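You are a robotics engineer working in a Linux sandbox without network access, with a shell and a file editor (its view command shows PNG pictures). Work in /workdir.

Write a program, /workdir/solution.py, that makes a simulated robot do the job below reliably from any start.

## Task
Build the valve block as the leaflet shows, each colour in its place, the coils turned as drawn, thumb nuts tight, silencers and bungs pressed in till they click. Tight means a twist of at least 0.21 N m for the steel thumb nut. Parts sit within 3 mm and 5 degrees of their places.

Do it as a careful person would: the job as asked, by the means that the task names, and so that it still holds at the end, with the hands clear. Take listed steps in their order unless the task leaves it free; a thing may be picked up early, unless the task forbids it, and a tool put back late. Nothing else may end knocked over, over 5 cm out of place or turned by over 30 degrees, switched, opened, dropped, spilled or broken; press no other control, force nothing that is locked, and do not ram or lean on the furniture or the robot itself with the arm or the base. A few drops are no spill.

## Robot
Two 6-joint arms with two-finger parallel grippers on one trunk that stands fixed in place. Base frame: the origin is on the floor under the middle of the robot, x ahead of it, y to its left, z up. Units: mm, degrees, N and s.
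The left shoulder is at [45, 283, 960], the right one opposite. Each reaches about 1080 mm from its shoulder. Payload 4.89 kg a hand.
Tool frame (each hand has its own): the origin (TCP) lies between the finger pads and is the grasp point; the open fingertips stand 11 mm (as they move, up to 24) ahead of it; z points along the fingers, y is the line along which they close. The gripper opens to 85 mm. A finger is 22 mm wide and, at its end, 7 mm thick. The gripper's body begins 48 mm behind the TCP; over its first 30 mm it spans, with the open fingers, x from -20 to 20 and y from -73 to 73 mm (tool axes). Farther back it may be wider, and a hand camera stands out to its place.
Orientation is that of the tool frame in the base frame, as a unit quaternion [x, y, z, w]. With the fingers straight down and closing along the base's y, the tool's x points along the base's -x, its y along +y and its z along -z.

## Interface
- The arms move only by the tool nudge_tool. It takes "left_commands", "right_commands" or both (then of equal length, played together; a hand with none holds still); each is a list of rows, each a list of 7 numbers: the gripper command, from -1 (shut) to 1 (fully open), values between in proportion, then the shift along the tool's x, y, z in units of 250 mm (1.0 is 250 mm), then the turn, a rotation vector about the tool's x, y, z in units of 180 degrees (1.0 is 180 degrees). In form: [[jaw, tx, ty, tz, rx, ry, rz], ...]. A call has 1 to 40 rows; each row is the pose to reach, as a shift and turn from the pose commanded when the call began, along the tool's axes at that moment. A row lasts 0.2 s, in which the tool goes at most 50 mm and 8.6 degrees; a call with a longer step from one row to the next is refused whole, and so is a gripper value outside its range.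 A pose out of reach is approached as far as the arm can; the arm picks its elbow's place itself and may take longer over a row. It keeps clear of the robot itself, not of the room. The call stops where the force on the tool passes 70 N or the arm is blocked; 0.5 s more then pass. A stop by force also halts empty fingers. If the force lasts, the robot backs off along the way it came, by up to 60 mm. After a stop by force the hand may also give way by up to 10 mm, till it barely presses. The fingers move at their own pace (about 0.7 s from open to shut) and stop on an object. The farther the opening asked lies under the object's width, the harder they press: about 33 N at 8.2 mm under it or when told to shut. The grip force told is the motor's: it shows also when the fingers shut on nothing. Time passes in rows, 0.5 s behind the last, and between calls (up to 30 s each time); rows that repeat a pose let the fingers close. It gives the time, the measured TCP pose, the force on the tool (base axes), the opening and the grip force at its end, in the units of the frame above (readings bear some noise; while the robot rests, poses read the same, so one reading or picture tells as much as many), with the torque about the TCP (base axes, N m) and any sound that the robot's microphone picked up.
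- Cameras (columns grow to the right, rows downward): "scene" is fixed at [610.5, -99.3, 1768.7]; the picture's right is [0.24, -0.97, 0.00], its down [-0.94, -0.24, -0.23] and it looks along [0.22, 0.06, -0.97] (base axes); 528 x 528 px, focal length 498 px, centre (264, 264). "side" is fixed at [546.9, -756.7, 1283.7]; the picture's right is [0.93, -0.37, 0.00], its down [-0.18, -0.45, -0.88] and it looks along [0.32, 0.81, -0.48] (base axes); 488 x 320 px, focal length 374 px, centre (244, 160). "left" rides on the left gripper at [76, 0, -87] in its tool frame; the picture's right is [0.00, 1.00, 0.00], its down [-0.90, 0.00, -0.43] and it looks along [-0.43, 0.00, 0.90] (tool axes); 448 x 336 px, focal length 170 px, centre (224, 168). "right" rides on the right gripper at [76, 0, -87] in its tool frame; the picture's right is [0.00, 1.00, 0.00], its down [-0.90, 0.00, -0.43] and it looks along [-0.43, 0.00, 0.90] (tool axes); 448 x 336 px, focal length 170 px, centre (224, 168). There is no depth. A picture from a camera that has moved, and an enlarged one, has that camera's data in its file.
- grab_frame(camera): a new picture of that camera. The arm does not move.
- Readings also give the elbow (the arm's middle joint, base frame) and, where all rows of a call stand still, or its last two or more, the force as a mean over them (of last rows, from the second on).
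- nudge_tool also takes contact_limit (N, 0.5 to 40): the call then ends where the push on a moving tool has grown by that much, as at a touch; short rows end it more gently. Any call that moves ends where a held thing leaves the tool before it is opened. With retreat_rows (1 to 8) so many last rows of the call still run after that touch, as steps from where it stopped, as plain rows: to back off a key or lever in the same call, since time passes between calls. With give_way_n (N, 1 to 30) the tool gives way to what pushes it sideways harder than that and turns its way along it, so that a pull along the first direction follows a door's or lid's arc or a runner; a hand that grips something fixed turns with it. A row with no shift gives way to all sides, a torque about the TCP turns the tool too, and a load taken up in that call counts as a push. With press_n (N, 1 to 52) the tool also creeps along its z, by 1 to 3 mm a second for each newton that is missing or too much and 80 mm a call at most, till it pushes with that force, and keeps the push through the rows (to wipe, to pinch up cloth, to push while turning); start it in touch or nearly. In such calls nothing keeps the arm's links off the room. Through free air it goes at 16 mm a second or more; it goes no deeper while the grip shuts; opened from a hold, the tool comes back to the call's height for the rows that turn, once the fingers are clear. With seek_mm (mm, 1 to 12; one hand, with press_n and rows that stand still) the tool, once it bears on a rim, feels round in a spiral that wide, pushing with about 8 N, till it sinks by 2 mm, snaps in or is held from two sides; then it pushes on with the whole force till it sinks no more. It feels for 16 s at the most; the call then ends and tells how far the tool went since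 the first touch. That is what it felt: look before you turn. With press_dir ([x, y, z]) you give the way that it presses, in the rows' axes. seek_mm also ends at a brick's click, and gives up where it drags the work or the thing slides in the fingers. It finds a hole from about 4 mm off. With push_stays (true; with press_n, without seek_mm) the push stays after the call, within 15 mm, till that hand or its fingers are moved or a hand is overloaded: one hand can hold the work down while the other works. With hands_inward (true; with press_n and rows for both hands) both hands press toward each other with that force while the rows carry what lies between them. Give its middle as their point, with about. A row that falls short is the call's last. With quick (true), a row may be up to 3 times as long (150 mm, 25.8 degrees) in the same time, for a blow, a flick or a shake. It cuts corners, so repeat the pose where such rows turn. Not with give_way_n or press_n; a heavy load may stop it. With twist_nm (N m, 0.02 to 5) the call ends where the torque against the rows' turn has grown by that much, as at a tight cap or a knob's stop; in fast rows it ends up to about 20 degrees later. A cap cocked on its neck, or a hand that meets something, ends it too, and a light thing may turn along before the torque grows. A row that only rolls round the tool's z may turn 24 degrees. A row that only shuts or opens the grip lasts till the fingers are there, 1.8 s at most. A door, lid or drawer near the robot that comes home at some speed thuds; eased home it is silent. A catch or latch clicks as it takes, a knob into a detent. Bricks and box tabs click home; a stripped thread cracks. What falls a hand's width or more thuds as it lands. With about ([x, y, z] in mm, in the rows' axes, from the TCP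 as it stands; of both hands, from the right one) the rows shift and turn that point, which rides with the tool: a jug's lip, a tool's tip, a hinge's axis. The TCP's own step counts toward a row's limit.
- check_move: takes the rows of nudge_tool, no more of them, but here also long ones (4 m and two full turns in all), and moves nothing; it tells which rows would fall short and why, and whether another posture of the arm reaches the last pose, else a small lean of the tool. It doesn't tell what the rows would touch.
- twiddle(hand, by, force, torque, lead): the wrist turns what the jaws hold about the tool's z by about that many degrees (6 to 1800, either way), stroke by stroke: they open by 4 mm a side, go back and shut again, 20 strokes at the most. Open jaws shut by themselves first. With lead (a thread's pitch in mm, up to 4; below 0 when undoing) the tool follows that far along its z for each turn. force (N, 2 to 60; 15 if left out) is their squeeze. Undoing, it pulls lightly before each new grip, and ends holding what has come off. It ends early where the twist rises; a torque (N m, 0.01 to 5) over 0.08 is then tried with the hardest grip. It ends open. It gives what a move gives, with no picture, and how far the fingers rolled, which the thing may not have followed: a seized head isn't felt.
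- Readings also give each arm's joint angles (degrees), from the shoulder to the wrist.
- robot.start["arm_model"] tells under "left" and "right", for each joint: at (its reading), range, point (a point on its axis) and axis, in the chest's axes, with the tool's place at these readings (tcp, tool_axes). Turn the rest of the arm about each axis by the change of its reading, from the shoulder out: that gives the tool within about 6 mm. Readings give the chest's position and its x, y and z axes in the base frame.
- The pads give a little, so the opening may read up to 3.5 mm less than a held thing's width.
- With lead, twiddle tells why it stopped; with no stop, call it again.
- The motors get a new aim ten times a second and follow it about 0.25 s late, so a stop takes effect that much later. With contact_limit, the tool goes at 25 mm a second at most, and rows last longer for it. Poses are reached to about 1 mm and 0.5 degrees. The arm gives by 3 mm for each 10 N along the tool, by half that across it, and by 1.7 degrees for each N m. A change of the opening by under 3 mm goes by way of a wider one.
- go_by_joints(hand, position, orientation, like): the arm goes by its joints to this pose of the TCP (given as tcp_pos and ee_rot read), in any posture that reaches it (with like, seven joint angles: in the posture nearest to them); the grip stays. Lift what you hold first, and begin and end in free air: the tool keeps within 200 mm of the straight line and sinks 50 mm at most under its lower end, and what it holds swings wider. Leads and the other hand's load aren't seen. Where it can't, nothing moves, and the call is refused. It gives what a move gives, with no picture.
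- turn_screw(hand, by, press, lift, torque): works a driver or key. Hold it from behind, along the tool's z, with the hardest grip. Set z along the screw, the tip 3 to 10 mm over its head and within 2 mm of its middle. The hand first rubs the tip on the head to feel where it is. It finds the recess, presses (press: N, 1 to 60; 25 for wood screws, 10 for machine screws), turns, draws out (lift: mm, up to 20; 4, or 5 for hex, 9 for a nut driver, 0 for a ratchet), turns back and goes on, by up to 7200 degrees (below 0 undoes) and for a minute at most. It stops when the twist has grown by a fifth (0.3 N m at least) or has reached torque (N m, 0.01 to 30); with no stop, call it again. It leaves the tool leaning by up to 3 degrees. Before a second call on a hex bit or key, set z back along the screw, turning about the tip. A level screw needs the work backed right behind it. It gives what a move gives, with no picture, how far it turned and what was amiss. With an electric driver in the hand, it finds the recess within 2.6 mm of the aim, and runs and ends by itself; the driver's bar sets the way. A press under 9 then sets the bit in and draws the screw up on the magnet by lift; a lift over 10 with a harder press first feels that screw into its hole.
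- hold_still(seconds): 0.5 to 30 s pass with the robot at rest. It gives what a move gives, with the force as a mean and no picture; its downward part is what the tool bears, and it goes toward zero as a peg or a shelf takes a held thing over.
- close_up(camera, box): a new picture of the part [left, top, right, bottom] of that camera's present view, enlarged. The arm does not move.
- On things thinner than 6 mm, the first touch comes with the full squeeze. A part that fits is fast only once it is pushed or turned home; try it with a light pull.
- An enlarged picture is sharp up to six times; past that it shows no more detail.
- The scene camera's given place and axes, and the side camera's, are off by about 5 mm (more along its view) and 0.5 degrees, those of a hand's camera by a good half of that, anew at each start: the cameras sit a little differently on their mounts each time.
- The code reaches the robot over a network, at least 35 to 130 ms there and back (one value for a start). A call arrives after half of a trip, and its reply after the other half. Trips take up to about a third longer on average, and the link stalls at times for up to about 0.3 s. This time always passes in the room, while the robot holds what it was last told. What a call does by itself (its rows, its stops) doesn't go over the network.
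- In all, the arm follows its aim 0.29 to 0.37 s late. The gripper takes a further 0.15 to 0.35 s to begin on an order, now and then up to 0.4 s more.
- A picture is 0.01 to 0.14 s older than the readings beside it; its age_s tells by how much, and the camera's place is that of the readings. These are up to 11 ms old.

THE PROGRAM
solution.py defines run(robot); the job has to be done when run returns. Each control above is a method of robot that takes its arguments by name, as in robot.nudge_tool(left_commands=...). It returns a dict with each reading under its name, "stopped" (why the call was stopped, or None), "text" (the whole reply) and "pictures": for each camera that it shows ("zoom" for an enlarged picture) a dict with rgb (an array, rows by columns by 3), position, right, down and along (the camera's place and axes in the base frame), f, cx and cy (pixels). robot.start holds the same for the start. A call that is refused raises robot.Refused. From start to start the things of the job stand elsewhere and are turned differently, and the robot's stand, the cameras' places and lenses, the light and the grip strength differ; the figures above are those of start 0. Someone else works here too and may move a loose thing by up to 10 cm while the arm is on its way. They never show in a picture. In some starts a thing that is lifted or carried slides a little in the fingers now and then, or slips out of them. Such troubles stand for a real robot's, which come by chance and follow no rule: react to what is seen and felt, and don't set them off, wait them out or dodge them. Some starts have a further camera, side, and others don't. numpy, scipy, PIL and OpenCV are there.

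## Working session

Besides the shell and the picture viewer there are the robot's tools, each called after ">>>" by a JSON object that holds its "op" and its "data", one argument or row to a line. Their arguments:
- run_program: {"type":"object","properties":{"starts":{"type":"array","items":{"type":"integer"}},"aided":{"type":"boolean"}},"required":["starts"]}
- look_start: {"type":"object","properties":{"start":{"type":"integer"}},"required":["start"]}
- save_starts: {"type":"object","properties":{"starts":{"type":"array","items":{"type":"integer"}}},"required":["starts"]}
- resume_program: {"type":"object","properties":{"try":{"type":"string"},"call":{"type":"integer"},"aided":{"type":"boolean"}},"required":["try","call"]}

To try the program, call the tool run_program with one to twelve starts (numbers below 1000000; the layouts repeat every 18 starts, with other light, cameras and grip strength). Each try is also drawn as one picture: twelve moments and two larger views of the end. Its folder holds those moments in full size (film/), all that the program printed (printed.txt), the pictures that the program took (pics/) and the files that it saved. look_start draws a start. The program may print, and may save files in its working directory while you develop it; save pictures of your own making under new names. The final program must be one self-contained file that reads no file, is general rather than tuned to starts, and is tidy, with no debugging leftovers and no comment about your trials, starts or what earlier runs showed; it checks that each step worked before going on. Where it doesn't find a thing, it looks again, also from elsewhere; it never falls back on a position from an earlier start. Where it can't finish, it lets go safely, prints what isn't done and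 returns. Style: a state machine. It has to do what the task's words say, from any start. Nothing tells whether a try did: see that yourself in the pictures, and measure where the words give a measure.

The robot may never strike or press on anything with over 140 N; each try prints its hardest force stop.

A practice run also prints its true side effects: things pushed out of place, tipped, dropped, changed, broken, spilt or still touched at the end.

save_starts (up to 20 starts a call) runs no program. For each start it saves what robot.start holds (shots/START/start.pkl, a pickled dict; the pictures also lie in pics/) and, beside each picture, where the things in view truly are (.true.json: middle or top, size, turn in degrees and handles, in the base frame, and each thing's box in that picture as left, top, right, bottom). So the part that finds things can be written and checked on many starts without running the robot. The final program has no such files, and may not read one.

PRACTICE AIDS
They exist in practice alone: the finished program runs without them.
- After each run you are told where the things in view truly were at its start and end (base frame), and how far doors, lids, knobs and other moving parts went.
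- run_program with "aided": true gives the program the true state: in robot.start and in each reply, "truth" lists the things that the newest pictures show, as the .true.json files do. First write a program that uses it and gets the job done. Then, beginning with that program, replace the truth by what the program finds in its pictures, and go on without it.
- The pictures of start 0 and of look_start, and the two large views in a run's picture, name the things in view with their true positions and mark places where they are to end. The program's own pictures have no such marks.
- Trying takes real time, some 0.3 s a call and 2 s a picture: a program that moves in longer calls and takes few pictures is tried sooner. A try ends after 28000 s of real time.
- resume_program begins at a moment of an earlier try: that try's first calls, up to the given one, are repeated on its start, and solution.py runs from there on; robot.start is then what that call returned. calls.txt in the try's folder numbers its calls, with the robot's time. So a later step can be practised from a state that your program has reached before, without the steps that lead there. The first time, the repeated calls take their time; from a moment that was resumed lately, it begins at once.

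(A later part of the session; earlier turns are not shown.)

View /tmp/a.png

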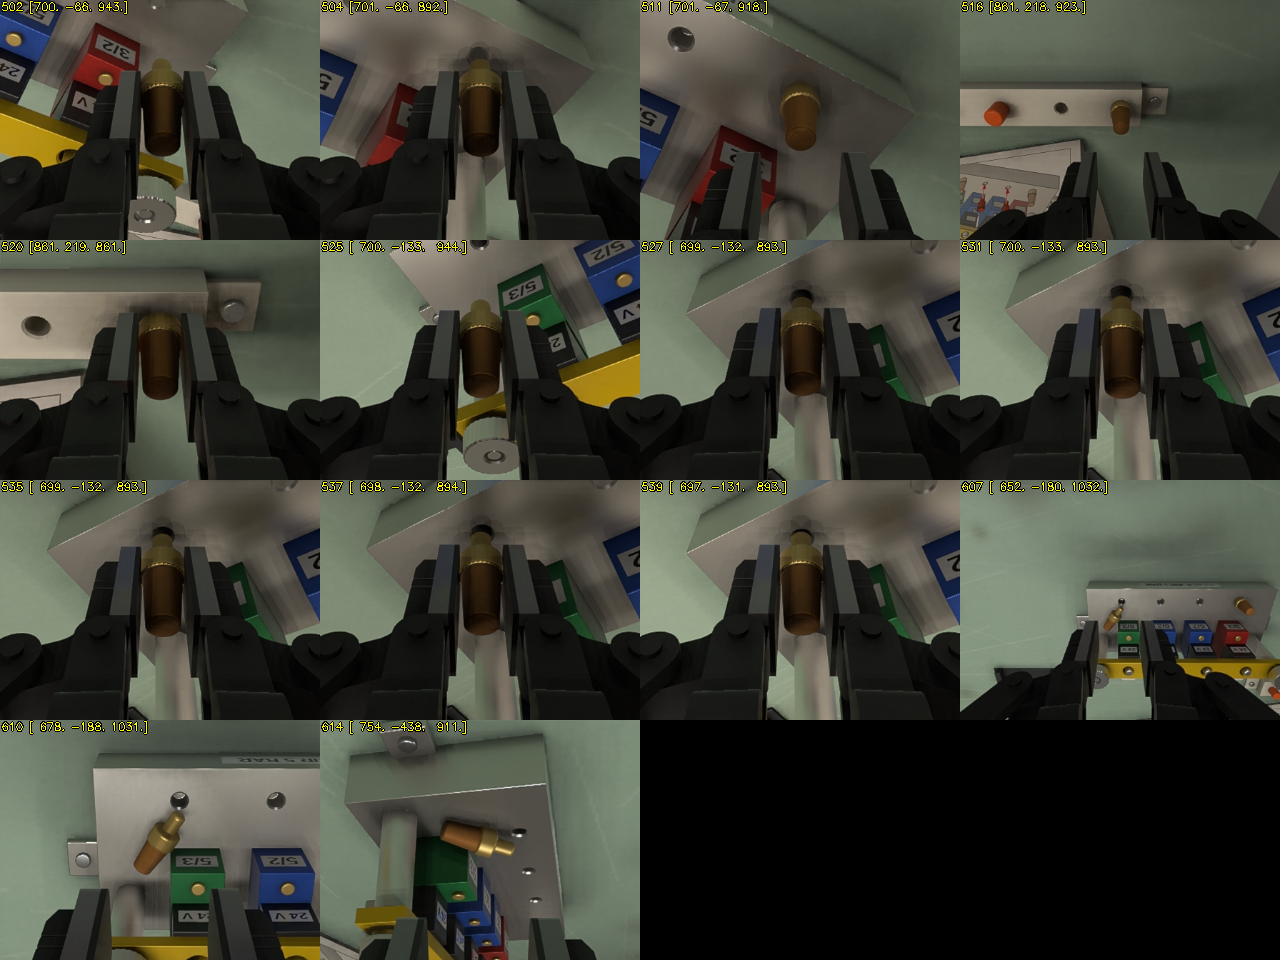

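```bash
cd /workdir; cmp solution.py /tmp/final_026.py && echo same; cat src/g_job.py
```

```text
same
# ----------------------------------------------------------------------------
# The job, as a state machine
# ----------------------------------------------------------------------------

TOUCH_N = 4.5
SEATED_MM = 2.2
NUT_NM_PER_N = 0.011      # the twist that the pads surely pass to a nut, for each newton of grip
SETBACKS_PER_PART = 7


class State(Enum):
    FIND_BLOCK = auto()
    CALIBRATE = auto()
    MAP_BENCH = auto()
    SURVEY = auto()
    SEARCH = auto()
    FOLLOW_TRACE = auto()
    CHOOSE = auto()
    READ_LABEL = auto()
    APPROACH = auto()
    GRASP = auto()
    CARRY = auto()
    PUT_DOWN = auto()
    INSERT = auto()
    PRESS_HOME = auto()
    CLICK_IN = auto()
    PUSH_IN = auto()
    TIGHTEN = auto()
    BACK_OFF = auto()
    CHECK_SEAT = auto()
    INSPECT = auto()
    RECOVER = auto()
    WITHDRAW = auto()
    DONE = auto()


class Hunt:
    """How far the search for a missing part has got."""

    def __init__(self, places):
        self.places, self.looks_left = places, 25
        self.traces, self.noted = [], []

    def note(self, traces):
        for trace in traces:
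            if len(self.traces) < 3 and len(self.noted) < 10 and all(apart(trace, other) > 15 for other in self.noted):
                self.traces.append(trace)
                self.noted.append(trace)


class Job:
    """Each state is the method of the same name, which returns the next state or raises a Setback."""

    def __init__(self, robot):
        self.robot = robot
        self.arms = [Arm(robot, 'left'), Arm(robot, 'right')]
        self.cameras = [Camera(robot, name) for name in ('scene', 'side') if name in robot.start['pictures']]
        self.cell = self.hunt = None
        self.transfer = Transfer()
        self.held = None          # the pose of the part in the hand, in the tool frame
        self.setbacks = self.approaches = self.misses = 0

    def run(self):
        state = State.FIND_BLOCK
        while state is not State.DONE:
            state = self.advance(state)
        undone = BUILD_ORDER[len(self.cell.fitted) if self.cell else 0:]
        print('Not fitted: ' + ', '.join(kind.name for kind, _ in undone) if undone else 'The valve block is built.')

    def advance(self, state):
        try:
            return getattr(self, state.name.lower())()
        except Exception as setback:
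            print(f'{state.name}: {setback}')
            self.setbacks += 1
            if state is State.WITHDRAW:
                return State.DONE
            return State.RECOVER if self.setbacks < SETBACKS_PER_PART else State.WITHDRAW

    # -- What the states share ------------------------------------------------

    @property
    def arm(self):
        return self.transfer.arm

    @property
    def part(self):
        return self.transfer.part

    @property
    def complete(self):
        return len(self.cell.fitted) == len(BUILD_ORDER)

    @property
    def due(self):
        """The kind of part that comes next, and its seat."""
        kind, seat = BUILD_ORDER[len(self.cell.fitted)]
        return kind, self.cell.block @ seat

    @property
    def goal(self):
        """Where the part is to go, as the arm that holds it has measured the block."""
        return self.arm.block @ inverse(self.cell.block) @ self.transfer.goal

    @property
    def height(self):
        """Of the held part over its goal."""
        return (self.arm.pose @ self.held)[2, 3] - self.goal[2, 3]

    @property
    def pads(self):
        """A level frame between the pads that hold the part, with y along the line in which they close."""
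        tool = self.arm.pose
        place = tool @ inverse(self.transfer.tool) @ self.transfer.grasp.frame
        return shift(*place[:3, 3]) @ turn(z=yaw_of(tool @ turn(z=90)) - 90)

    def body(self, arm):
        """Points on all that rides with the tool, with room for a load to swing."""
        points = [hand_skin(round(min(arm.width, FULL_OPENING)))]
        if arm is self.arm and self.held is not None:
            points += [apply(turn(y=swing) @ self.held, self.part.kind.corners) for swing in (-7, 7)]
        return np.vstack(points)

    def travel(self, arm, goal):
        """Takes the tool to a safe height over this pose."""
        planner, body = Planner(self.cell, self.arms), self.body(arm)
        way = planner.route(arm, *(arm.within_reach(planner.raised(end, body)) for end in (arm.aim, goal)), body)
        if arm is self.arm and self.held is not None:
            way = planner.lowered(arm, way, body)
        rise = way[0][2, 3] - arm.aim[2, 3]
        if rise > 1:
            arm.lift(rise)
        arm.follow(steps_between(arm.aim, way[1], ROW_MM) + way[2:])
        arm.settle(way[-1])

    def park(self, but=None):
        for arm in self.arms:
            if arm is not but and not arm.at_home:
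                self.travel(arm, arm.home)

    def look_from(self, arm, tool, point, span):
        self.park(but=arm)
        self.travel(arm, tool)
        return arm.camera.close_up(point, span)

    def look_at(self, point, span, but=None, facing=(0, 0, 0)):
        """A hand camera's picture of this point from a side where nothing hides it; None if there is none."""
        planner, options = Planner(self.cell, self.arms), []
        round_it = level_grid(point, 14, 14).reshape(-1, 3)
        for arm in self.arms:
            for cost, tool in planner.views(arm, point, 280):
                eye = (tool @ HandCamera.MOUNT)[:3, 3]
                hidden = np.mean(cover(self.cell.things(but), eye, round_it - eye) < 1)
                cost += 8 * hidden - 10 * unit(eye - point) @ facing
                options.append((cost + arm.at_home + angle_between(arm.aim, tool) / 90, arm, tool))
        if not options:
            return None
        _, arm, tool = min(options, key=lambda option: option[0])
        return self.look_from(arm, tool, point, span)

    def let_go(self):
        self.arm.grip(max(self.arm.width, self.transfer.grasp.width) + FINGER_PLAY)
        self.part.pose, self.part.measured, self.part.perched, self.held = self.goal, False, False, None
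        self.cell.loose.append(self.part)

    def check_grip(self):
        if self.arm.width < self.part.kind.least_width:
            raise Setback(f'the {self.part.kind.name} is not in the fingers')

    def picture_of_load(self):
        kind = self.part.kind
        return self.arm.camera.close_up(apply(self.arm.pose @ self.held, kind.centre), 1.6 * kind.radius + 30)

    def measure_held(self):
        """Looks how the part sits in the fingers now; tells whether it was made out."""
        self.check_grip()
        pose = locate_in_hand(self.picture_of_load(), self.part.kind, self.arm.pose @ self.held, self.pads)
        if pose is not None:
            self.held = inverse(self.arm.pose) @ pose
        return pose is not None

    def assume_dangling(self):
        """A part whose place in the fingers is in doubt is taken to hang by its very top."""
        tool, pose = self.arm.pose, self.arm.pose @ self.held
        tips = apply(tool, (0, 0, fingertip(self.arm.width)))
        self.held = inverse(tool) @ shift(z=tips[2] - apply(pose, self.part.kind.corners)[:, 2].max()) @ pose

    def hover(self, gap):
        """Brings the held part to this height straight over its goal."""
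        tool = shift(z=gap) @ self.goal @ inverse(self.held)
        if angle_between(self.arm.aim, tool) > 4:
            planner, hand = Planner(self.cell, self.arms), hand_skin(round(self.arm.width))
            if self.arm.strain(tool) == np.inf or planner.clearance(self.arm, tool, hand) < 2:
                raise Setback(f'the {self.part.kind.name} has turned too far in the fingers')
            self.travel(self.arm, tool)
        self.arm.land(self.arm.within_reach(tool))

    # -- Looking round --------------------------------------------------------

    def find_block(self):
        for arm in self.arms:
            arm.follow(steps_between(arm.aim, arm.home, ROW_MM) + [arm.home] * 2)
        for camera in self.cameras + [arm.camera for arm in self.arms]:
            block = locate_block(camera, np.array([700, 0, BENCH_HEIGHT]), 800)
            if block is not None:
                self.cell = Cell(block)
                self.cell.leaflet = find_leaflet(camera.overview(), block)
                return State.CALIBRATE
        raise Setback('the block is not in view')

    def calibrate(self):
        """Each hand looks at the block from several sides, to learn its place and how the camera sits."""
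        centre = apply(self.cell.block, BLOCK[0].centre)
        for arm in self.arms:
            points = [centre + self.cell.block[:3, 0] * along for along in (-70, 70, 70, -70)]
            chosen = Planner(self.cell, self.arms).varied_views(arm, points, 240 + 20 * self.setbacks)
            arm.opening = FULL_OPENING
            pictures = [self.look_from(arm, tool, centre, 310) for tool in chosen]
            arm.camera.correction, arm.block = fit_hand_camera(pictures, self.cell.block)
            arm.camera.tint = np.median([colour_cast(picture.rgb) for picture in pictures], axis=0)
            self.cell.block = arm.block
        return State.MAP_BENCH

    def map_bench(self):
        self.park()
        cell = self.cell
        for camera in self.cameras:
            camera.align_to(cell.block)
        camera = self.cameras[0]
        picture = camera.overview()
        cell.leaflet = find_leaflet(picture, cell.block)
        cell.rack = locate_rack(camera, picture, cell.block, cell.things())
        cell.find_bar(picture, cell.block[:3, 3], 600)
        cell.map_bench(picture)
        return State.SURVEY

    def survey(self):
        """Looks for the parts with the fixed cameras."""
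        self.park()
        cell, reach = self.cell, 180
        for camera, examine in zip(self.cameras, (cell.observe, cell.seek)):
            for point in cell.lookouts(reach):
                if any(map(cell.lacks, KINDS)):
                    examine(camera.close_up(point, 2 * reach + 70), point, reach)
        return State.CHOOSE if self.complete or not cell.lacks(self.due[0]) else State.SEARCH

    def search(self):
        """Takes one more look for the part that is due with a hand's camera, where it has not been sought yet."""
        cell, kind, reach = self.cell, self.due[0], 140
        if not cell.lacks(kind):
            return State.CHOOSE
        hunt = self.hunt = self.hunt or Hunt(cell.hiding_places())
        if hunt.traces:
            return State.FOLLOW_TRACE
        if not (len(hunt.places) and hunt.looks_left):
            if cell.at_hand(kind):
                return State.CHOOSE
            self.hunt, self.setbacks = None, self.setbacks + 3
            raise Setback(f'no {kind.name} is to be seen')
        places, hunt.looks_left = hunt.places, hunt.looks_left - 1
        picture = self.look_at(places[0], 2.2 * reach)
        away = np.linalg.norm(places - places[0], axis=1)
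        searched = away < 40
        if picture:
            cell.observe(picture, places[0], reach)
            hunt.note(cell.traces(picture, places[0], reach, kind))
            round_them = (places[:, None] + level_grid(np.zeros(3), 5, 5).reshape(-1, 3)).reshape(-1, 3)
            unhidden = picture.cover(cell.things(), round_them - picture.eye) > 1
            in_view = picture.holds(picture.project(round_them), 30) & unhidden
            searched |= (away < reach - 15) & in_view.reshape(len(places), -1).all(axis=1)
        hunt.places = places[~searched]
        return State.SEARCH

    def follow_trace(self):
        """Looks from two sides at a patch of the missing part's colour."""
        trace, kind = self.hunt.traces.pop(0), self.due[0]
        point, span = trace[:3, 3], 2 * kind.radius + 70
        first = self.look_at(point, span, facing=(0, 0, 0.3))
        if first:
            second = self.look_at(point, span, facing=unit(point - first.eye) / 2)
            self.cell.observe(second, point, 30)
            if self.cell.lacks(kind):
                self.cell.find_perched([first, second], trace, kind)
        return State.SEARCH

    # -- Fetching a part ------------------------------------------------------

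    def choose(self):
        if self.complete:
            return State.INSPECT
        kind, seat = self.due
        if not self.cell.at_hand(kind):
            return State.SURVEY
        self.transfer = choose_transfer(self.cell, self.arms, kind, seat)
        return State.APPROACH

    def approach(self):
        """Goes over the part, looks where it is now, and plans again for that."""
        self.approaches += 1
        if self.approaches > 4 * SETBACKS_PER_PART:
            raise Setback(f'the hand does not get at the {self.part.kind.name}')
        arm, part, cell = self.arm, self.part, self.cell
        tool = self.transfer.source @ self.transfer.tool
        if not is_above(arm.aim, tool):
            self.park(but=arm)
            self.travel(arm, tool)
        arm.opening = self.transfer.grasp.width + FINGER_PLAY
        lowest = apply(tool, self.transfer.grasp.skin)[:, 2].min() - cell.level
        arm.land(arm.within_reach(shift(z=max(50, 80 - lowest)) @ tool))
        span, first_look = 2 * part.kind.radius + 110, not part.measured
        picture = arm.camera.close_up(part.centre, span)
        if first_look and not picture.shows(part.kind.shape[0], part.pose, cell.things(but=part)):
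            picture = self.look_at(part.centre, span, but=part) or picture
        part.measured = True
        cell.observe(picture, part.centre, 90)
        if not part.seen and cell.lacks(part.kind):
            cell.observe(arm.camera.close_up(part.centre, 380), part.centre, 150)
        if not part.seen:
            cell.decoys.append(part.centre)
            return State.SURVEY if cell.lacks(part.kind) and not part.perched else State.SEARCH
        part.lost_at = None
        if first_look and part.tumbled and not part.perched and part.kind is COIL and part.pose[2, 1] < 0.5:
            return State.READ_LABEL
        planned = self.transfer.source
        source = min(alike(part.kind, part.pose), key=lambda pose: angle_between(pose, planned))
        if not first_look and apart(source, planned) < 4 and angle_between(source, planned) < 9:
            self.transfer.source = source
            return State.GRASP
        transfer = Planner(cell, self.arms, part).next_transfer(self.transfer.seat)
        if not transfer.arm:
            return State.CHOOSE
        self.transfer = transfer
        return State.GRASP if is_above(transfer.arm.aim, transfer.source @ transfer.tool) else State.APPROACH

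    def read_label(self):
        """Only its label tells a coil's top from its bottom."""
        part = self.part
        picture = self.look_at(part.centre, 80, but=part, facing=-part.pose[:3, 1])
        if picture:
            self.cell.observe(picture, part.centre, 15)
            evidence = label_evidence(picture, part.pose)
            part.tumbled = abs(evidence) < 0.1
            if evidence <= -0.1 or part.tumbled and tilt_of(part.pose) > 135:
                part.pose = part.pose @ COIL_TURNED_OVER
        return State.CHOOSE

    def grasp(self):
        arm, part, transfer = self.arm, self.part, self.transfer
        tool = transfer.source @ transfer.tool
        arm.opening = transfer.grasp.width + FINGER_PLAY
        arm.land(arm.within_reach(shift(z=arm.aim[2, 3] - tool[2, 3] - 5) @ tool))
        to_touch = 1.5 * (apply(tool, transfer.grasp.skin)[:, 2].min() < self.cell.level + 1.2)
        if arm.feel(shift(z=-to_touch) @ tool, TOUCH_N) > 2 + to_touch:
            raise Setback(f'the hand touched something on its way down to the {part.kind.name}')
        arm.grip(0)
        self.check_grip()
        if transfer.grasp.exact and not -4.5 < arm.width - transfer.grasp.width < 3:
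            raise Setback(f'what the fingers hold is {arm.width:.0f} mm wide, not {transfer.grasp.width}')
        self.held = inverse(shift(z=arm.pose[2, 3] - tool[2, 3]) @ tool) @ transfer.source
        picture = self.picture_of_load()
        pose = locate_gripped(picture, part.kind, arm.pose @ self.held, self.cell.things(but=part))
        if pose is None and part.tumbled:
            pose = locate_in_hand(picture, part.kind, arm.pose @ self.held, self.pads)
        if pose is not None and tilt_of(inverse(pose) @ transfer.source) > 90:
            part.pose, self.held = pose, None
            arm.grip(transfer.grasp.width + FINGER_PLAY)
            arm.lift(50)
            return State.CHOOSE
        if pose is not None:
            self.held = inverse(arm.pose) @ pose
        elif self.setbacks < 2 and not part.perched:
            self.held = None
            raise Setback(f'the {part.kind.name} is not seen between the fingers')
        if not transfer.seats:
            transfer.goal = transfer.goal @ transfer.tool @ self.held
        self.cell.loose.remove(part)
        self.misses, self.hunt = 0, None
        return State.CARRY

    def carry(self):
        self.travel(self.arm, self.goal @ inverse(self.held))
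        self.measure_held()
        self.arm.heard_click = False
        return State.INSERT if self.transfer.seats else State.PUT_DOWN

    def put_down(self):
        arm = self.arm
        self.hover(25)
        for _ in range(3):
            if arm.feel(shift(z=-30) @ arm.aim, TOUCH_N) > 2 or arm.reading['stopped']:
                break
        if self.part.kind.clicks and tilt_of(self.goal) < 45 and self.height > 4:
            arm.press(8, seek_mm=5)
        self.check_grip()
        self.let_go()
        arm.lift(50)
        return State.CHOOSE

    # -- Fitting it -----------------------------------------------------------

    def insert(self):
        """Lines the part up by the hand's camera and lowers it onto its mate; after a miss it feels for the way in."""
        arm, kind = self.arm, self.part.kind
        for _ in range(3):
            self.hover(kind.entry + 6)
            self.measure_held()
            if misfit(kind, arm.pose @ self.held, self.goal) < 1:
                break
        arm.feel(shift(z=-self.height - 2) @ arm.aim, TOUCH_N)
        if self.misses and self.height > 2:
            arm.press(8, seek_mm=2 + self.misses)
        elif self.height > kind.entry - 3:
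            arm.press(4)
        self.check_grip()
        if self.height > kind.entry - 3:
            return State.BACK_OFF
        return State.TIGHTEN if kind is NUT else State.CLICK_IN if kind.clicks else State.PRESS_HOME

    def press_home(self):
        for force in (self.part.kind.push, 1.5 * self.part.kind.push):
            self.arm.press(force)
            if self.height > SEATED_MM:
                self.measure_held()
            if self.height < SEATED_MM:
                self.let_go()
                return State.CHECK_SEAT
        return State.BACK_OFF

    def click_in(self):
        """Presses a pin in while it is held, unless the grip is too slanted for that."""
        if tilt_of(self.arm.aim) > 155:
            self.arm.press(self.part.kind.push)
        self.let_go()
        return State.CHECK_SEAT if self.arm.heard_click else State.PUSH_IN

    def push_in(self):
        """Presses a pin that stands in its port in with the shut fingertips."""
        kind = self.part.kind
        self.arm.lift(45)
        self.transfer.arm, tool = Planner(self.cell, self.arms, self.part).push_from_above()
        arm, tool = self.arm, self.goal @ tool
        self.park(but=arm)
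        arm.opening, arm.heard_click = 0, False
        self.travel(arm, tool)
        arm.land(shift(z=kind.entry + 6) @ tool)
        if not 1 < arm.feel(shift(z=-4) @ tool, TOUCH_N) < kind.entry + 2:
            raise Setback(f'the {kind.name} is not felt in its port')
        arm.press(1.3 * kind.push)
        if not arm.heard_click and abs(arm.pose[2, 3] - tool[2, 3]) > SEATED_MM:
            raise Setback(f'the {kind.name} does not click')
        arm.opening = FULL_OPENING / 2
        return State.CHECK_SEAT

    def tighten(self):
        """Runs the nut down; takes it off again if it binds before the end of its thread, or never does."""
        arm = self.arm
        arm.press(NUT.push)
        top, turned, tight = arm.pose[2, 3], 0.0, False
        torque = float(np.clip(NUT_NM_PER_N * arm.squeeze, 1.12 * TIGHT_NM, 1.45 * TIGHT_NM))
        for _ in range(7):
            degrees, tight = arm.screw(1800, torque)
            turned += degrees / 360
            height = top - THREAD_PITCH * min(turned, THREAD_TURNS - 1)
            arm.follow([shift(*self.goal[:2, 3], height) @ turn(z=yaw_of(arm.pose @ FINGERS_DOWN)) @ FINGERS_DOWN] * 2)
            if tight:
                break
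            if turned > THREAD_TURNS + 0.5:
                torque = max(0.87 * torque, 1.04 * TIGHT_NM)
        if tight and turned > THREAD_TURNS - 1.5:
            self.let_go()
            return State.CHECK_SEAT
        for _ in range(6):
            if arm.opening:
                arm.unscrew()
        arm.grip(0)
        self.transfer.goal = self.transfer.goal @ turn(z=yaw_of(inverse(self.goal) @ arm.pose @ self.held))
        return State.BACK_OFF

    def back_off(self):
        self.misses += 1
        self.arm.lift(max(8, self.part.kind.entry + 8 - self.height))
        self.measure_held()
        if self.misses > 3:
            raise Setback(f'the {self.part.kind.name} does not go home')
        return State.INSERT

    def check_seat(self):
        arm, part, cell = self.arm, self.part, self.cell
        arm.lift(45)
        arm.follow([arm.aim])
        offset, share = cell.offset_of(part, arm.camera.close_up(part.centre, 2 * part.kind.radius + 30))
        if share < 0.4 or offset > 3:
            offset, share = cell.offset_of(part, self.look_at(part.centre, 2 * part.kind.radius + 80, but=part))
        if share < 0.4 or offset > 3:
            raise Setback(f'the {part.kind.name} is not seen in its seat')
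        cell.loose.remove(part)
        cell.fitted.append(part)
        self.transfer = Transfer()
        self.setbacks = self.approaches = 0
        print(f'Fitted: {part.kind.name}')
        return State.CHOOSE

    def inspect(self):
        """With the hands clear, looks whether all is still in its place."""
        self.park()
        picture = self.cameras[0].close_up(apply(self.cell.block, BLOCK[0].centre), 300)
        for part in self.cell.fitted:
            offset, share = self.cell.offset_of(part, picture)
            if share > 0.6 and offset > 4:
                print(f'A {part.kind.name} looks {offset:.0f} mm out of its place.')
        return State.DONE

    # -- When it went wrong, and at the end -----------------------------------

    def recover(self):
        if self.cell is None or self.cell.surface is None:
            return State.FIND_BLOCK
        arm, part = self.arm, self.part
        if self.held is not None:
            arm.wait()
            if arm.width >= part.kind.least_width:
                if abs(arm.width - self.transfer.grasp.width) > 5 or not self.measure_held():
                    self.assume_dangling()
                self.transfer.goal, self.transfer.seats = self.transfer.source, False
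                return State.CARRY
            over_goal = apart(arm.pose @ self.held, self.goal) < 4
            part.pose = self.goal if over_goal else lying(part.kind, UPRIGHT, 0, arm.pose[:3, 3], self.cell.level)
            part.tumbled, part.perched, part.measured = True, False, False
            self.cell.loose.append(part)
            self.held = None
        if part in self.cell.loose:
            part.seen = False
            arm.grip(max(arm.width, self.transfer.grasp.width + FINGER_PLAY))
        return State.SURVEY

    def withdraw(self):
        if self.held is not None and self.recover() is State.CARRY:
            with suppress(Setback, self.robot.Refused):
                self.carry()
                self.put_down()
        if self.held is not None:
            self.arm.feel(shift(z=-TRAVEL_HEIGHT) @ self.arm.aim, TOUCH_N)
            self.let_go()
        if self.cell:
            self.park()
        return State.DONE


def run(robot):
    Job(robot).run()
```

```bash
cd /workdir; cat src/f_plan.py; ls runs | tail -30
```

```text
# ----------------------------------------------------------------------------
# Planning grasps, views and ways
# ----------------------------------------------------------------------------

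TRAVEL_HEIGHT = STUD_TOP + 20
FINGER_PLAY, MARGIN = 9.0, 2.0
DEPTHS = (-1, 0, 1, 2, 3, 4, 5, 6, 7, 9, 11, 14)
PUT_DOWN_COST, HOPELESS = 3.0, 40.0


@lru_cache(maxsize=None)
def hand_skin(width):
    return np.vstack([box_skin(spans, 6.0) for spans in gripper_boxes(width)[:-1]]
                     + [box_skin(spans, 10.0) for spans in gripper_boxes(width)[-1:] + HAND_BOXES])


class Grasp:
    """A grip, `aside` from the pads' middle, with the hand tilted by `angle` about the line in which they close."""

    def __init__(self, kind, grip, angle, aside):
        self.kind, self.width, self.exact, self.aside = kind, grip.width, grip.exact, aside
        self.cost = grip.cost + abs(aside) / 2
        self.frame = shift(*grip.point) @ turn(z=grip.yaw) @ turn(x=grip.lean) @ turn(y=angle) @ FINGERS_DOWN
        self.tips = self.frame @ shift(aside, 0, DEPTHS[0])

    def tool(self, depth):
        """The tool's pose on the part, with the fingertips this far past the grip's point."""
        return self.frame @ shift(self.aside, 0, depth - fingertip(self.width))

    @cached_property
    def skin(self):
        half, tip = self.width / 2, fingertip(self.width)
        shut_tips = [(x, side * y, tip) for x in (-11, -4, 4, 11) for y in (half, half + 7) for side in (-1, 1)]
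        return np.vstack([hand_skin(self.width + FINGER_PLAY), shut_tips])

    @cached_property
    def depths(self):
        """The depths, shallowest first, at which the pads have a hold and the open hand keeps clear of the part."""
        part, skin, least = Obstacles([(self.kind.shape, UPRIGHT)]), hand_skin(self.width + FINGER_PLAY), DEPTHS[0]
        if not self.kind.symmetry and abs(self.frame[2, 1]) < 0.9:
            ends = self.kind.shape[0].corners[[0, -1]] * (0, 0, 1)
            axis = apply(inverse(self.frame), np.linspace(*ends, 20))
            least = axis[np.abs(axis[:, 0] - self.aside) < 9, 2].min(initial=np.inf) + 3
        return list(itertools.takewhile(lambda depth: part.clearance(apply(self.tool(depth), skin), 2.5) >= 2.5,
                                        (depth for depth in DEPTHS if depth >= least)))


@lru_cache(maxsize=None)
def grasps_of(kind):
    asides = (0,) if kind is BAR else (0, -8, 8)
    return [Grasp(kind, *choice) for choice in itertools.product(kind.grips, np.arange(-180, 180, 7.5), asides)]


def alike(kind, pose):
    """All poses in which the part looks as it does in this one."""
    return [pose @ turn(z=yaw) for yaw in np.arange(0, 360, kind.symmetry or 15)]


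def is_above(pose, tool):
    return apart(pose, tool) < 15 and angle_between(pose, tool) < 12


@dataclass(eq=False)
class Hold:
    """A part's pose at one end of a transfer, and how well the hand fits there."""
    cost: float = np.inf
    pose: np.ndarray = None
    depth: float = 0.0


@dataclass(eq=False)
class Transfer:
    cost: float = np.inf
    arm: Arm = None
    grasp: Grasp = None
    source: np.ndarray = None
    goal: np.ndarray = None
    tool: np.ndarray = None   # the tool's pose in the part's frame
    part: Part = None
    seat: np.ndarray = None   # where the part is bound for; None if it is only moved out of the way
    seats: bool = False       # the goal is that seat, not a place on the bench


class Planner:
    """Plans for the cell as it stands, without the part that is to be moved."""

    def __init__(self, cell, arms, part=None, to_come=()):
        self.cell, self.arms, self.part = cell, arms, part
        # To get round a thin part that lies on its side, the fingertips go right down to the bench.
        floor = cell.level - (MARGIN if part and not part.kind.symmetry else 0)
        self.things = Obstacles([*cell.things(but=part, unseen=True), (WALL, cell.wall), *to_come], floor)
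        self.clutter = Obstacles(cell.clutter)
        parked = [box((-95, 260), (-105, 105), (-420, 45))]
        self.resting = {arm: Obstacles([(parked, other.home)]) for arm, other in zip(arms, arms[::-1])}
        self.holds = {}

    def raised(self, tool, body):
        """The pose lifted till what rides with the tool passes over the block."""
        return shift(z=max(0.0, self.cell.level + TRAVEL_HEIGHT - apply(tool, body)[:, 2].min())) @ tool

    def arm_clearance(self, arm, tool):
        centres = arm.links(tool)
        gaps = [group.clearance(centres, LINK_RADIUS + 30) for group in (self.things, self.resting[arm])]
        return min(*gaps, self.cell.headroom(centres)) - LINK_RADIUS

    def clearance(self, arm, tool, body):
        return min(self.arm_clearance(arm, tool),
                   *(group.clearance(apply(tool, body), 30) for group in (self.things, self.resting[arm])))

    def route(self, arm, start, goal, body):
        """Rows from one raised pose to another; where the direct way is not free, the arm draws in."""
        ends = arm.posture(start), arm.posture(goal)
        needed = min(15, self.clearance(arm, start, body) - 2, self.clearance(arm, goal, body) - 2)
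        for draw, rise in ((0, 0), (0.25, 0), (0.5, 40), (1, 80), (0.5, 200)):
            stops = [end + (0, draw * (220 - end[1]), rise, 0, 0, 0) for end in ends] if draw else []
            poses = [start]
            for first, last in zip([ends[0], *stops], [*stops, ends[1]]):
                change = np.abs(last - first)
                length, turning = np.hypot(16 * change[0], np.hypot(*change[1:3])), change[[0, 3, 4, 5]].sum()
                count = int(max(length / 38, turning / 7.5)) + 1
                for posture in np.linspace(first, last, count + 1)[1:]:
                    poses += steps_between(poses[-1], arm.within_reach(self.raised(arm.pose_at(posture), body)), ROW_MM)
            if all(self.clearance(arm, pose, body) >= needed for pose in poses):
                return poses
        raise Setback(f'there is no free way for the {arm.name} arm')

    def lowered(self, arm, way, body):
        """A raised way in short steps and as low as it can go, so that a load would not fall far."""
        def free(pose, margin):
            return (arm.strain(pose) < np.inf and self.clearance(arm, pose, body) > margin
                    and self.clutter.clearance(apply(pose, body), 30) > margin)

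        def most_sink(pose):
            return max(itertools.takewhile(lambda sink: free(shift(z=-sink) @ pose, 22), range(10, 101, 10)), default=0)

        way = way[:1] + [pose for ends in zip(way, way[1:]) for pose in steps_between(*ends, 22)]
        aside = unit(np.cross(way[-1][:3, 3] - way[0][:3, 3], (0, 0, 1)))
        options = []
        for bulge in (0, -60, 60, -120, 120):
            phases = np.linspace(0, np.pi, len(way))
            poses = [shift(*aside * bulge * np.sin(phase)) @ pose for phase, pose in zip(phases, way)]
            if not bulge or all(free(pose, 15) and self.cell.inland(pose) > 90 for pose in poses[1:-1]):
                sinks = [most_sink(pose) for pose in poses]
                sinks = ndimage.grey_erosion(sinks, structure=[-60, -30, 0, 0, 0, -30, -60], mode='nearest')
                poses = [shift(z=-sink) @ pose for sink, pose in zip(sinks, poses)]
                options.append((abs(bulge) / 10 - sinks.mean(), poses))
        poses = min(options, key=lambda option: option[0])[1]
        return poses[:1] + [pose for ends in zip(poses, poses[1:]) for pose in steps_between(*ends, 30)]

    def views(self, arm, point, distance):
        """Raised tool poses from which the hand's camera looks at the point, with their costs."""
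        body, back = hand_skin(FULL_OPENING), shift(*-apply(HandCamera.MOUNT, (0, 0, distance)))
        for yaw, tilt in itertools.product(range(0, 360, 20), (0, -20, 20, -40)):
            tool = self.raised(shift(*point) @ turn(z=yaw) @ turn(y=tilt) @ FINGERS_DOWN @ back, body)
            cost = arm.strain(tool) + abs(tilt) / 40
            on_known_ground = apart(tool, self.cell.block) < WORK_RADIUS - 80 or apart(tool, UPRIGHT) < 600
            if cost < np.inf and on_known_ground and self.clearance(arm, tool, body) > 18:
                yield cost, tool

    def varied_views(self, arm, points, distance):
        """One view of each point, from sides that differ as much as they can."""
        def merit(view):
            return min((angle_between(view[1], tool) for tool in chosen), default=0) / 25 - view[0]

        chosen = []
        for point in points:
            views = list(self.views(arm, point, distance))
            chosen += [max(views, key=merit)[1]] if views else []
        return sorted(chosen, key=lambda tool: arm.posture(tool)[5])

    def push_from_above(self):
        """The arm, and the tool's pose in the part's frame, with which to set the shut fingertips on the part's top."""
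        def cost(option):
            arm, tool = option[0], self.part.pose @ option[1]
            room = self.clearance(arm, tool, hand_skin(0))
            return arm.strain(tool) + arm.at_home + angle_between(arm.aim, tool) / 180 - room / 4

        top = shift(z=self.part.kind.corners[:, 2].max() + fingertip(0))
        options = [(arm, top @ turn(z=yaw) @ FINGERS_DOWN) for arm in self.arms for yaw in range(0, 360, 15)]
        return min(options, key=cost)

    def hold(self, arm, grasp, pose):
        key = arm, grasp, pose.tobytes()
        if key not in self.holds:
            self.holds[key] = self._try_hold(arm, grasp, pose)
        return self.holds[key]

    def _try_hold(self, arm, grasp, pose):
        def free(depth):
            return self.things.clearance(apply(pose @ grasp.tool(depth), grasp.skin), MARGIN) >= MARGIN

        if arm.strain(pose @ grasp.tool(-1)) == np.inf:
            return Hold()
        for depth in reversed(list(itertools.takewhile(free, grasp.depths))):
            tool = pose @ grasp.tool(depth)
            above = self.raised(tool, apply(inverse(tool) @ pose, grasp.kind.corners))
            drawn_in = apart(arm.within_reach(above), above)
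            strain = arm.strain(tool) + drawn_in / 3 if drawn_in < 8 else np.inf
            room = self.arm_clearance(arm, tool) if strain < np.inf else 0
            if room > 6:
                skin = apply(tool, grasp.skin)
                cramp = (7 - self.things.clearance(skin + (0, 0, 5), 7)) / 2 + (30 - room) / 12
                return Hold(strain + cramp + 4 * (self.clutter.clearance(skin, 5) < 5), pose, depth)
        return Hold()

    def best_hold(self, arm, grasp, choices, budget, at_hand=0.0):
        """The cheapest of the (cost, pose) choices; `at_hand` is added unless the hand is over it already."""
        best = Hold(budget)
        for cost, pose in sorted(choices, key=lambda choice: choice[0]):
            if cost >= best.cost:
                break
            hold = self.hold(arm, grasp, pose)
            cost += hold.cost
            if cost < best.cost and at_hand and not is_above(arm.aim, pose @ grasp.tool(hold.depth)):
                cost += at_hand
            if cost < best.cost:
                best = Hold(cost, pose, hold.depth)
        return best if best.pose is not None else Hold()

    def connect(self, grasps, sources, goals, easy_tilt):
        """The cheapest transfer from one of the sources to one of the (cost, pose) goals."""
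        def tilt_costs(poses, easy):
            sideways, across, along, height = np.einsum('pi,gij->jgp', np.array(poses)[:, 2], tips)
            costs = (np.degrees(np.arccos(np.clip(-along, -1, 1))) / easy) ** 2 + 10 * np.abs(across)
            over_bench = height - 11 * np.abs(sideways) - spans * np.abs(across) > self.things.level + MARGIN
            return np.where(over_bench & (np.abs(across) < most_lean) & (along < -0.35), costs, np.inf)

        most_lean = 0.55 if self.part.kind is BAR else 0.3
        tips = np.array([grasp.tips for grasp in grasps])
        spans = np.array([[grasp.width / 2 + 7] for grasp in grasps])
        goal_costs, goals = zip(*goals)
        pick_costs = tilt_costs(sources, 35) + [[grasp.cost] for grasp in grasps]
        put_costs = tilt_costs(goals, easy_tilt) + goal_costs
        least = pick_costs.min(axis=1) + put_costs.min(axis=1)
        best = Transfer(HOPELESS)
        for number in np.argsort(least):
            if least[number] >= best.cost:
                break
            grasp = grasps[number]
            for arm in self.arms:
                budget = best.cost - 0.3 * arm.at_home
                pick = self.best_hold(arm, grasp, zip(pick_costs[number], sources),
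                                      budget - put_costs[number].min(), at_hand=1.5)
                put = self.best_hold(arm, grasp, zip(put_costs[number], goals), budget - pick.cost)
                depth = min(pick.depth, put.depth)
                cost = 0.3 * arm.at_home + pick.cost + put.cost + max(0, 6 - depth) / 6
                if cost < best.cost:
                    best = Transfer(cost, arm, grasp, pick.pose, put.pose, grasp.tool(depth), self.part)
        return best if best.arm else Transfer()

    def to_seat(self, pose, seat):
        kind = self.part.kind
        grasps = [grasp for grasp in grasps_of(kind) if grasp.exact and not (kind is NUT and grasp.aside)]
        transfer = self.connect(grasps, alike(kind, pose), [(0, goal) for goal in alike(kind, seat)], kind.easy_tilt)
        transfer.seats = True
        return transfer

    def resting_goals(self, attitudes, onward=None):
        """The (cost, pose) in which the part could be put on a free place; `onward` plans the transfer from there."""
        kind = self.part.kind
        radius = min(35, np.linalg.norm((kind.corners - kind.centre)[:, :2], axis=1).max())
        shoulders, length = [arm.shoulder for arm in self.arms], 200 * (kind is BAR)
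        cell = self.cell
        spots = cell.free_spots(radius + 45, length, shoulders) or cell.free_spots(radius + 15, length, shoulders)
        poses = [pose for spot in spots for attitude in attitudes
                 for pose in turned_copies(kind, lying(kind, attitude, yaw_of(cell.block), spot, cell.level))[::2]]
        costs = [PUT_DOWN_COST + (onward(pose).cost if onward else 0) for pose in poses]
        return [(cost, goal) for cost, pose in zip(costs, poses) if cost < np.inf for goal in alike(kind, pose)]

    def to_bench(self, pose, goals):
        kind = self.part.kind
        return self.connect(grasps_of(kind), alike(kind, pose), goals, 45) if goals else Transfer()

    def next_transfer(self, seat):
        """Straight to the seat if that is easy; else to the bench: stood up, turned half way, or into the open."""
        pose, attitudes = self.part.pose, BAR_FALLS_FLAT if self.part.kind is BAR else self.part.kind.attitudes
        best = Transfer() if seat is None or self.part.perched else self.to_seat(pose, seat)
        if best.cost > PUT_DOWN_COST + 4:
            anywhere = self.to_bench(pose, self.resting_goals(attitudes))
            stands = self.resting_goals(attitudes[:1], None if seat is None else lambda rest: self.to_seat(rest, seat))
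            best = cheapest([best, self.to_bench(pose, stands)])
            if anywhere.arm and not best.arm and tilt_of(pose) > 135:
                sides = [attitude for attitude in attitudes if 45 < tilt_of(attitude) < 135]
                best = self.to_bench(pose, self.resting_goals(sides, lambda rest: self.to_bench(rest, stands)))
            best = best if best.arm else anywhere
        best.seat = seat
        return best


def cheapest(transfers):
    return min(transfers, key=lambda transfer: transfer.cost, default=Transfer())


def rescue_transfer(cell, arms):
    """Takes a part off the block, or away from it if what is fitted before it would wall it in."""
    steps = BUILD_ORDER[len(cell.fitted):]
    for part in cell.loose:
        if part.seen and part.perched:
            now = Planner(cell, arms, part).next_transfer(None)
            if now.arm:
                return now
        elif part.seen and BLOCK[0].distance(apply(inverse(cell.block), part.centre)) < 45:
            last = max((number for number, (kind, _) in enumerate(steps) if kind is part.kind), default=0)
            to_come = [(kind.shape, cell.block @ seat) for kind, seat in steps[:last]]
            later = Planner(cell, arms, part, to_come).next_transfer(None)
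            if later.cost > PUT_DOWN_COST + 5:
                now = Planner(cell, arms, part).next_transfer(None)
                if now.cost < later.cost - 1:
                    return now
    return None


def choose_transfer(cell, arms, kind, seat):
    """The next transfer on the way to fitting a part of this kind."""
    parts = cell.at_hand(kind)
    transfer = rescue_transfer(cell, arms) or cheapest(Planner(cell, arms, part).next_transfer(seat) for part in parts)
    if not transfer.arm:
        in_the_way = [other for other in cell.loose if other.seen and other not in parts and not other.kind.clicks
                      and any(apart(other.pose, part.pose) < 110 for part in parts)]
        transfer = cheapest(Planner(cell, arms, part).next_transfer(None) for part in in_the_way)
    if not transfer.arm:
        raise Setback(f'no hand can get at the {kind.name}')
    return transfer


023_start159
023_start161
024_start1008
024_start10087
024_start11089
024_start12104
024_start2020
024_start3030
024_start4041
024_start5053
024_start6064
024_start7066
024_start8078
024_start9089
025_start164
025_start166
025_start169
025_start174
026_start13016
026_start14025
026_start15017
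026_start16031
026_start17022
026_start18015
026_start19033
026_start20012
026_start21016
026_start22013
026_start23004
026_start24021
```

```bash
cd /workdir; cat runs/026_start18015/printed.txt; sed -n '470,560p' runs/026_start18015/calls.txt | cut -c1-210
```

```text
Fitted: red valve
Fitted: blue valve
Fitted: blue valve
Fitted: green valve
Fitted: coil
Fitted: coil
Fitted: coil
Fitted: coil
Fitted: clamp bar
CARRY: the right arm stopped short: stopped in row 1 (right hand): the held thing left the tool; the commanded pose is now the measured one
Fitted: thumb nut
Fitted: thumb nut
Fitted: silencer
PUSH_IN: the silencer is not felt in its port
CHOOSE: no hand can get at the silencer
CHOOSE: no hand can get at the silencer
CHOOSE: no hand can get at the silencer
CHOOSE: no hand can get at the silencer
CHOOSE: no hand can get at the silencer
CHOOSE: no hand can get at the silencer
Not fitted: silencer, bung, bung
470 1139.4 s nudge_tool
471 1141.2 s nudge_tool
472 1142.3 s go_by_joints
473 1142.4 s close_up
474 1144.0 s nudge_tool
475 1144.2 s close_up
476 1145.7 s nudge_tool
477 1147.7 s nudge_tool
478 1149.1 s nudge_tool
479 1149.2 s close_up
480 1150.7 s nudge_tool
481 1151.8 s go_by_joints
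482 1153.0 s nudge_tool
483 1153.1 s close_up
484 1154.5 s nudge_tool
485 1154.7 s close_up
486 1156.1 s nudge_tool
487 1156.2 s close_up
488 1157.6 s nudge_tool
489 1175.0 s nudge_tool
490 1176.9 s nudge_tool
491 1178.9 s nudge_tool
492 1180.7 s nudge_tool
493 1182.2 s nudge_tool
494 1183.8 s nudge_tool
495 1185.5 s nudge_tool
496 1190.3 s nudge_tool
497 1192.2 s nudge_tool
498 1193.2 s go_by_joints
499 1197.2 s nudge_tool
500 1198.3 s go_by_joints
501 1199.9 s nudge_tool
502 1202.2 s nudge_tool
503 1203.6 s nudge_tool
504 1205.7 s nudge_tool
505 1209.7 s nudge_tool
506 1210.7 s go_by_joints
507 1210.8 s close_up
508 1211.1 s close_up
509 1211.3 s close_up
510 1211.5 s close_up
511 1211.7 s close_up
512 1211.9 s close_up
513 1212.2 s close_up
514 1212.4 s close_up
515 1212.6 s close_up
516 1212.9 s close_up
517 1213.2 s close_up
518 1213.4 s close_up
519 1213.6 s close_up
520 1213.8 s close_up
521 1214.0 s close_up
522 1214.2 s close_up
523 1214.4 s close_up
524 1214.6 s close_up
525 1214.9 s close_up
526 1215.1 s close_up
527 1215.3 s close_up
528 1215.5 s close_up
529 1215.8 s close_up
530 1215.9 s close_up
531 1216.1 s close_up
532 1216.3 s close_up
533 1216.5 s close_up
534 1216.7 s close_up
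535 1216.8 s close_up
536 1217.0 s close_up
537 1217.2 s close_up
538 1217.4 s close_up
539 1218.0 s close_up
540 1218.2 s close_up
541 1218.3 s close_up
542 1218.5 s close_up
543 1218.7 s close_up
544 1218.9 s close_up
545 1219.0 s close_up
546 1219.2 s close_up
547 1219.4 s close_up
548 1219.5 s close_up
549 1219.7 s close_up
550 1220.0 s close_up
551 1224.0 s nudge_tool
552 1225.1 s go_by_joints
553 1225.2 s close_up
554 1226.5 s nudge_tool
555 1227.6 s go_by_joints
556 1227.7 s close_up
557 1232.7 s nudge_tool
558 1234.3 s nudge_tool
559 1235.4 s go_by_joints
560 1235.5 s close_up
```

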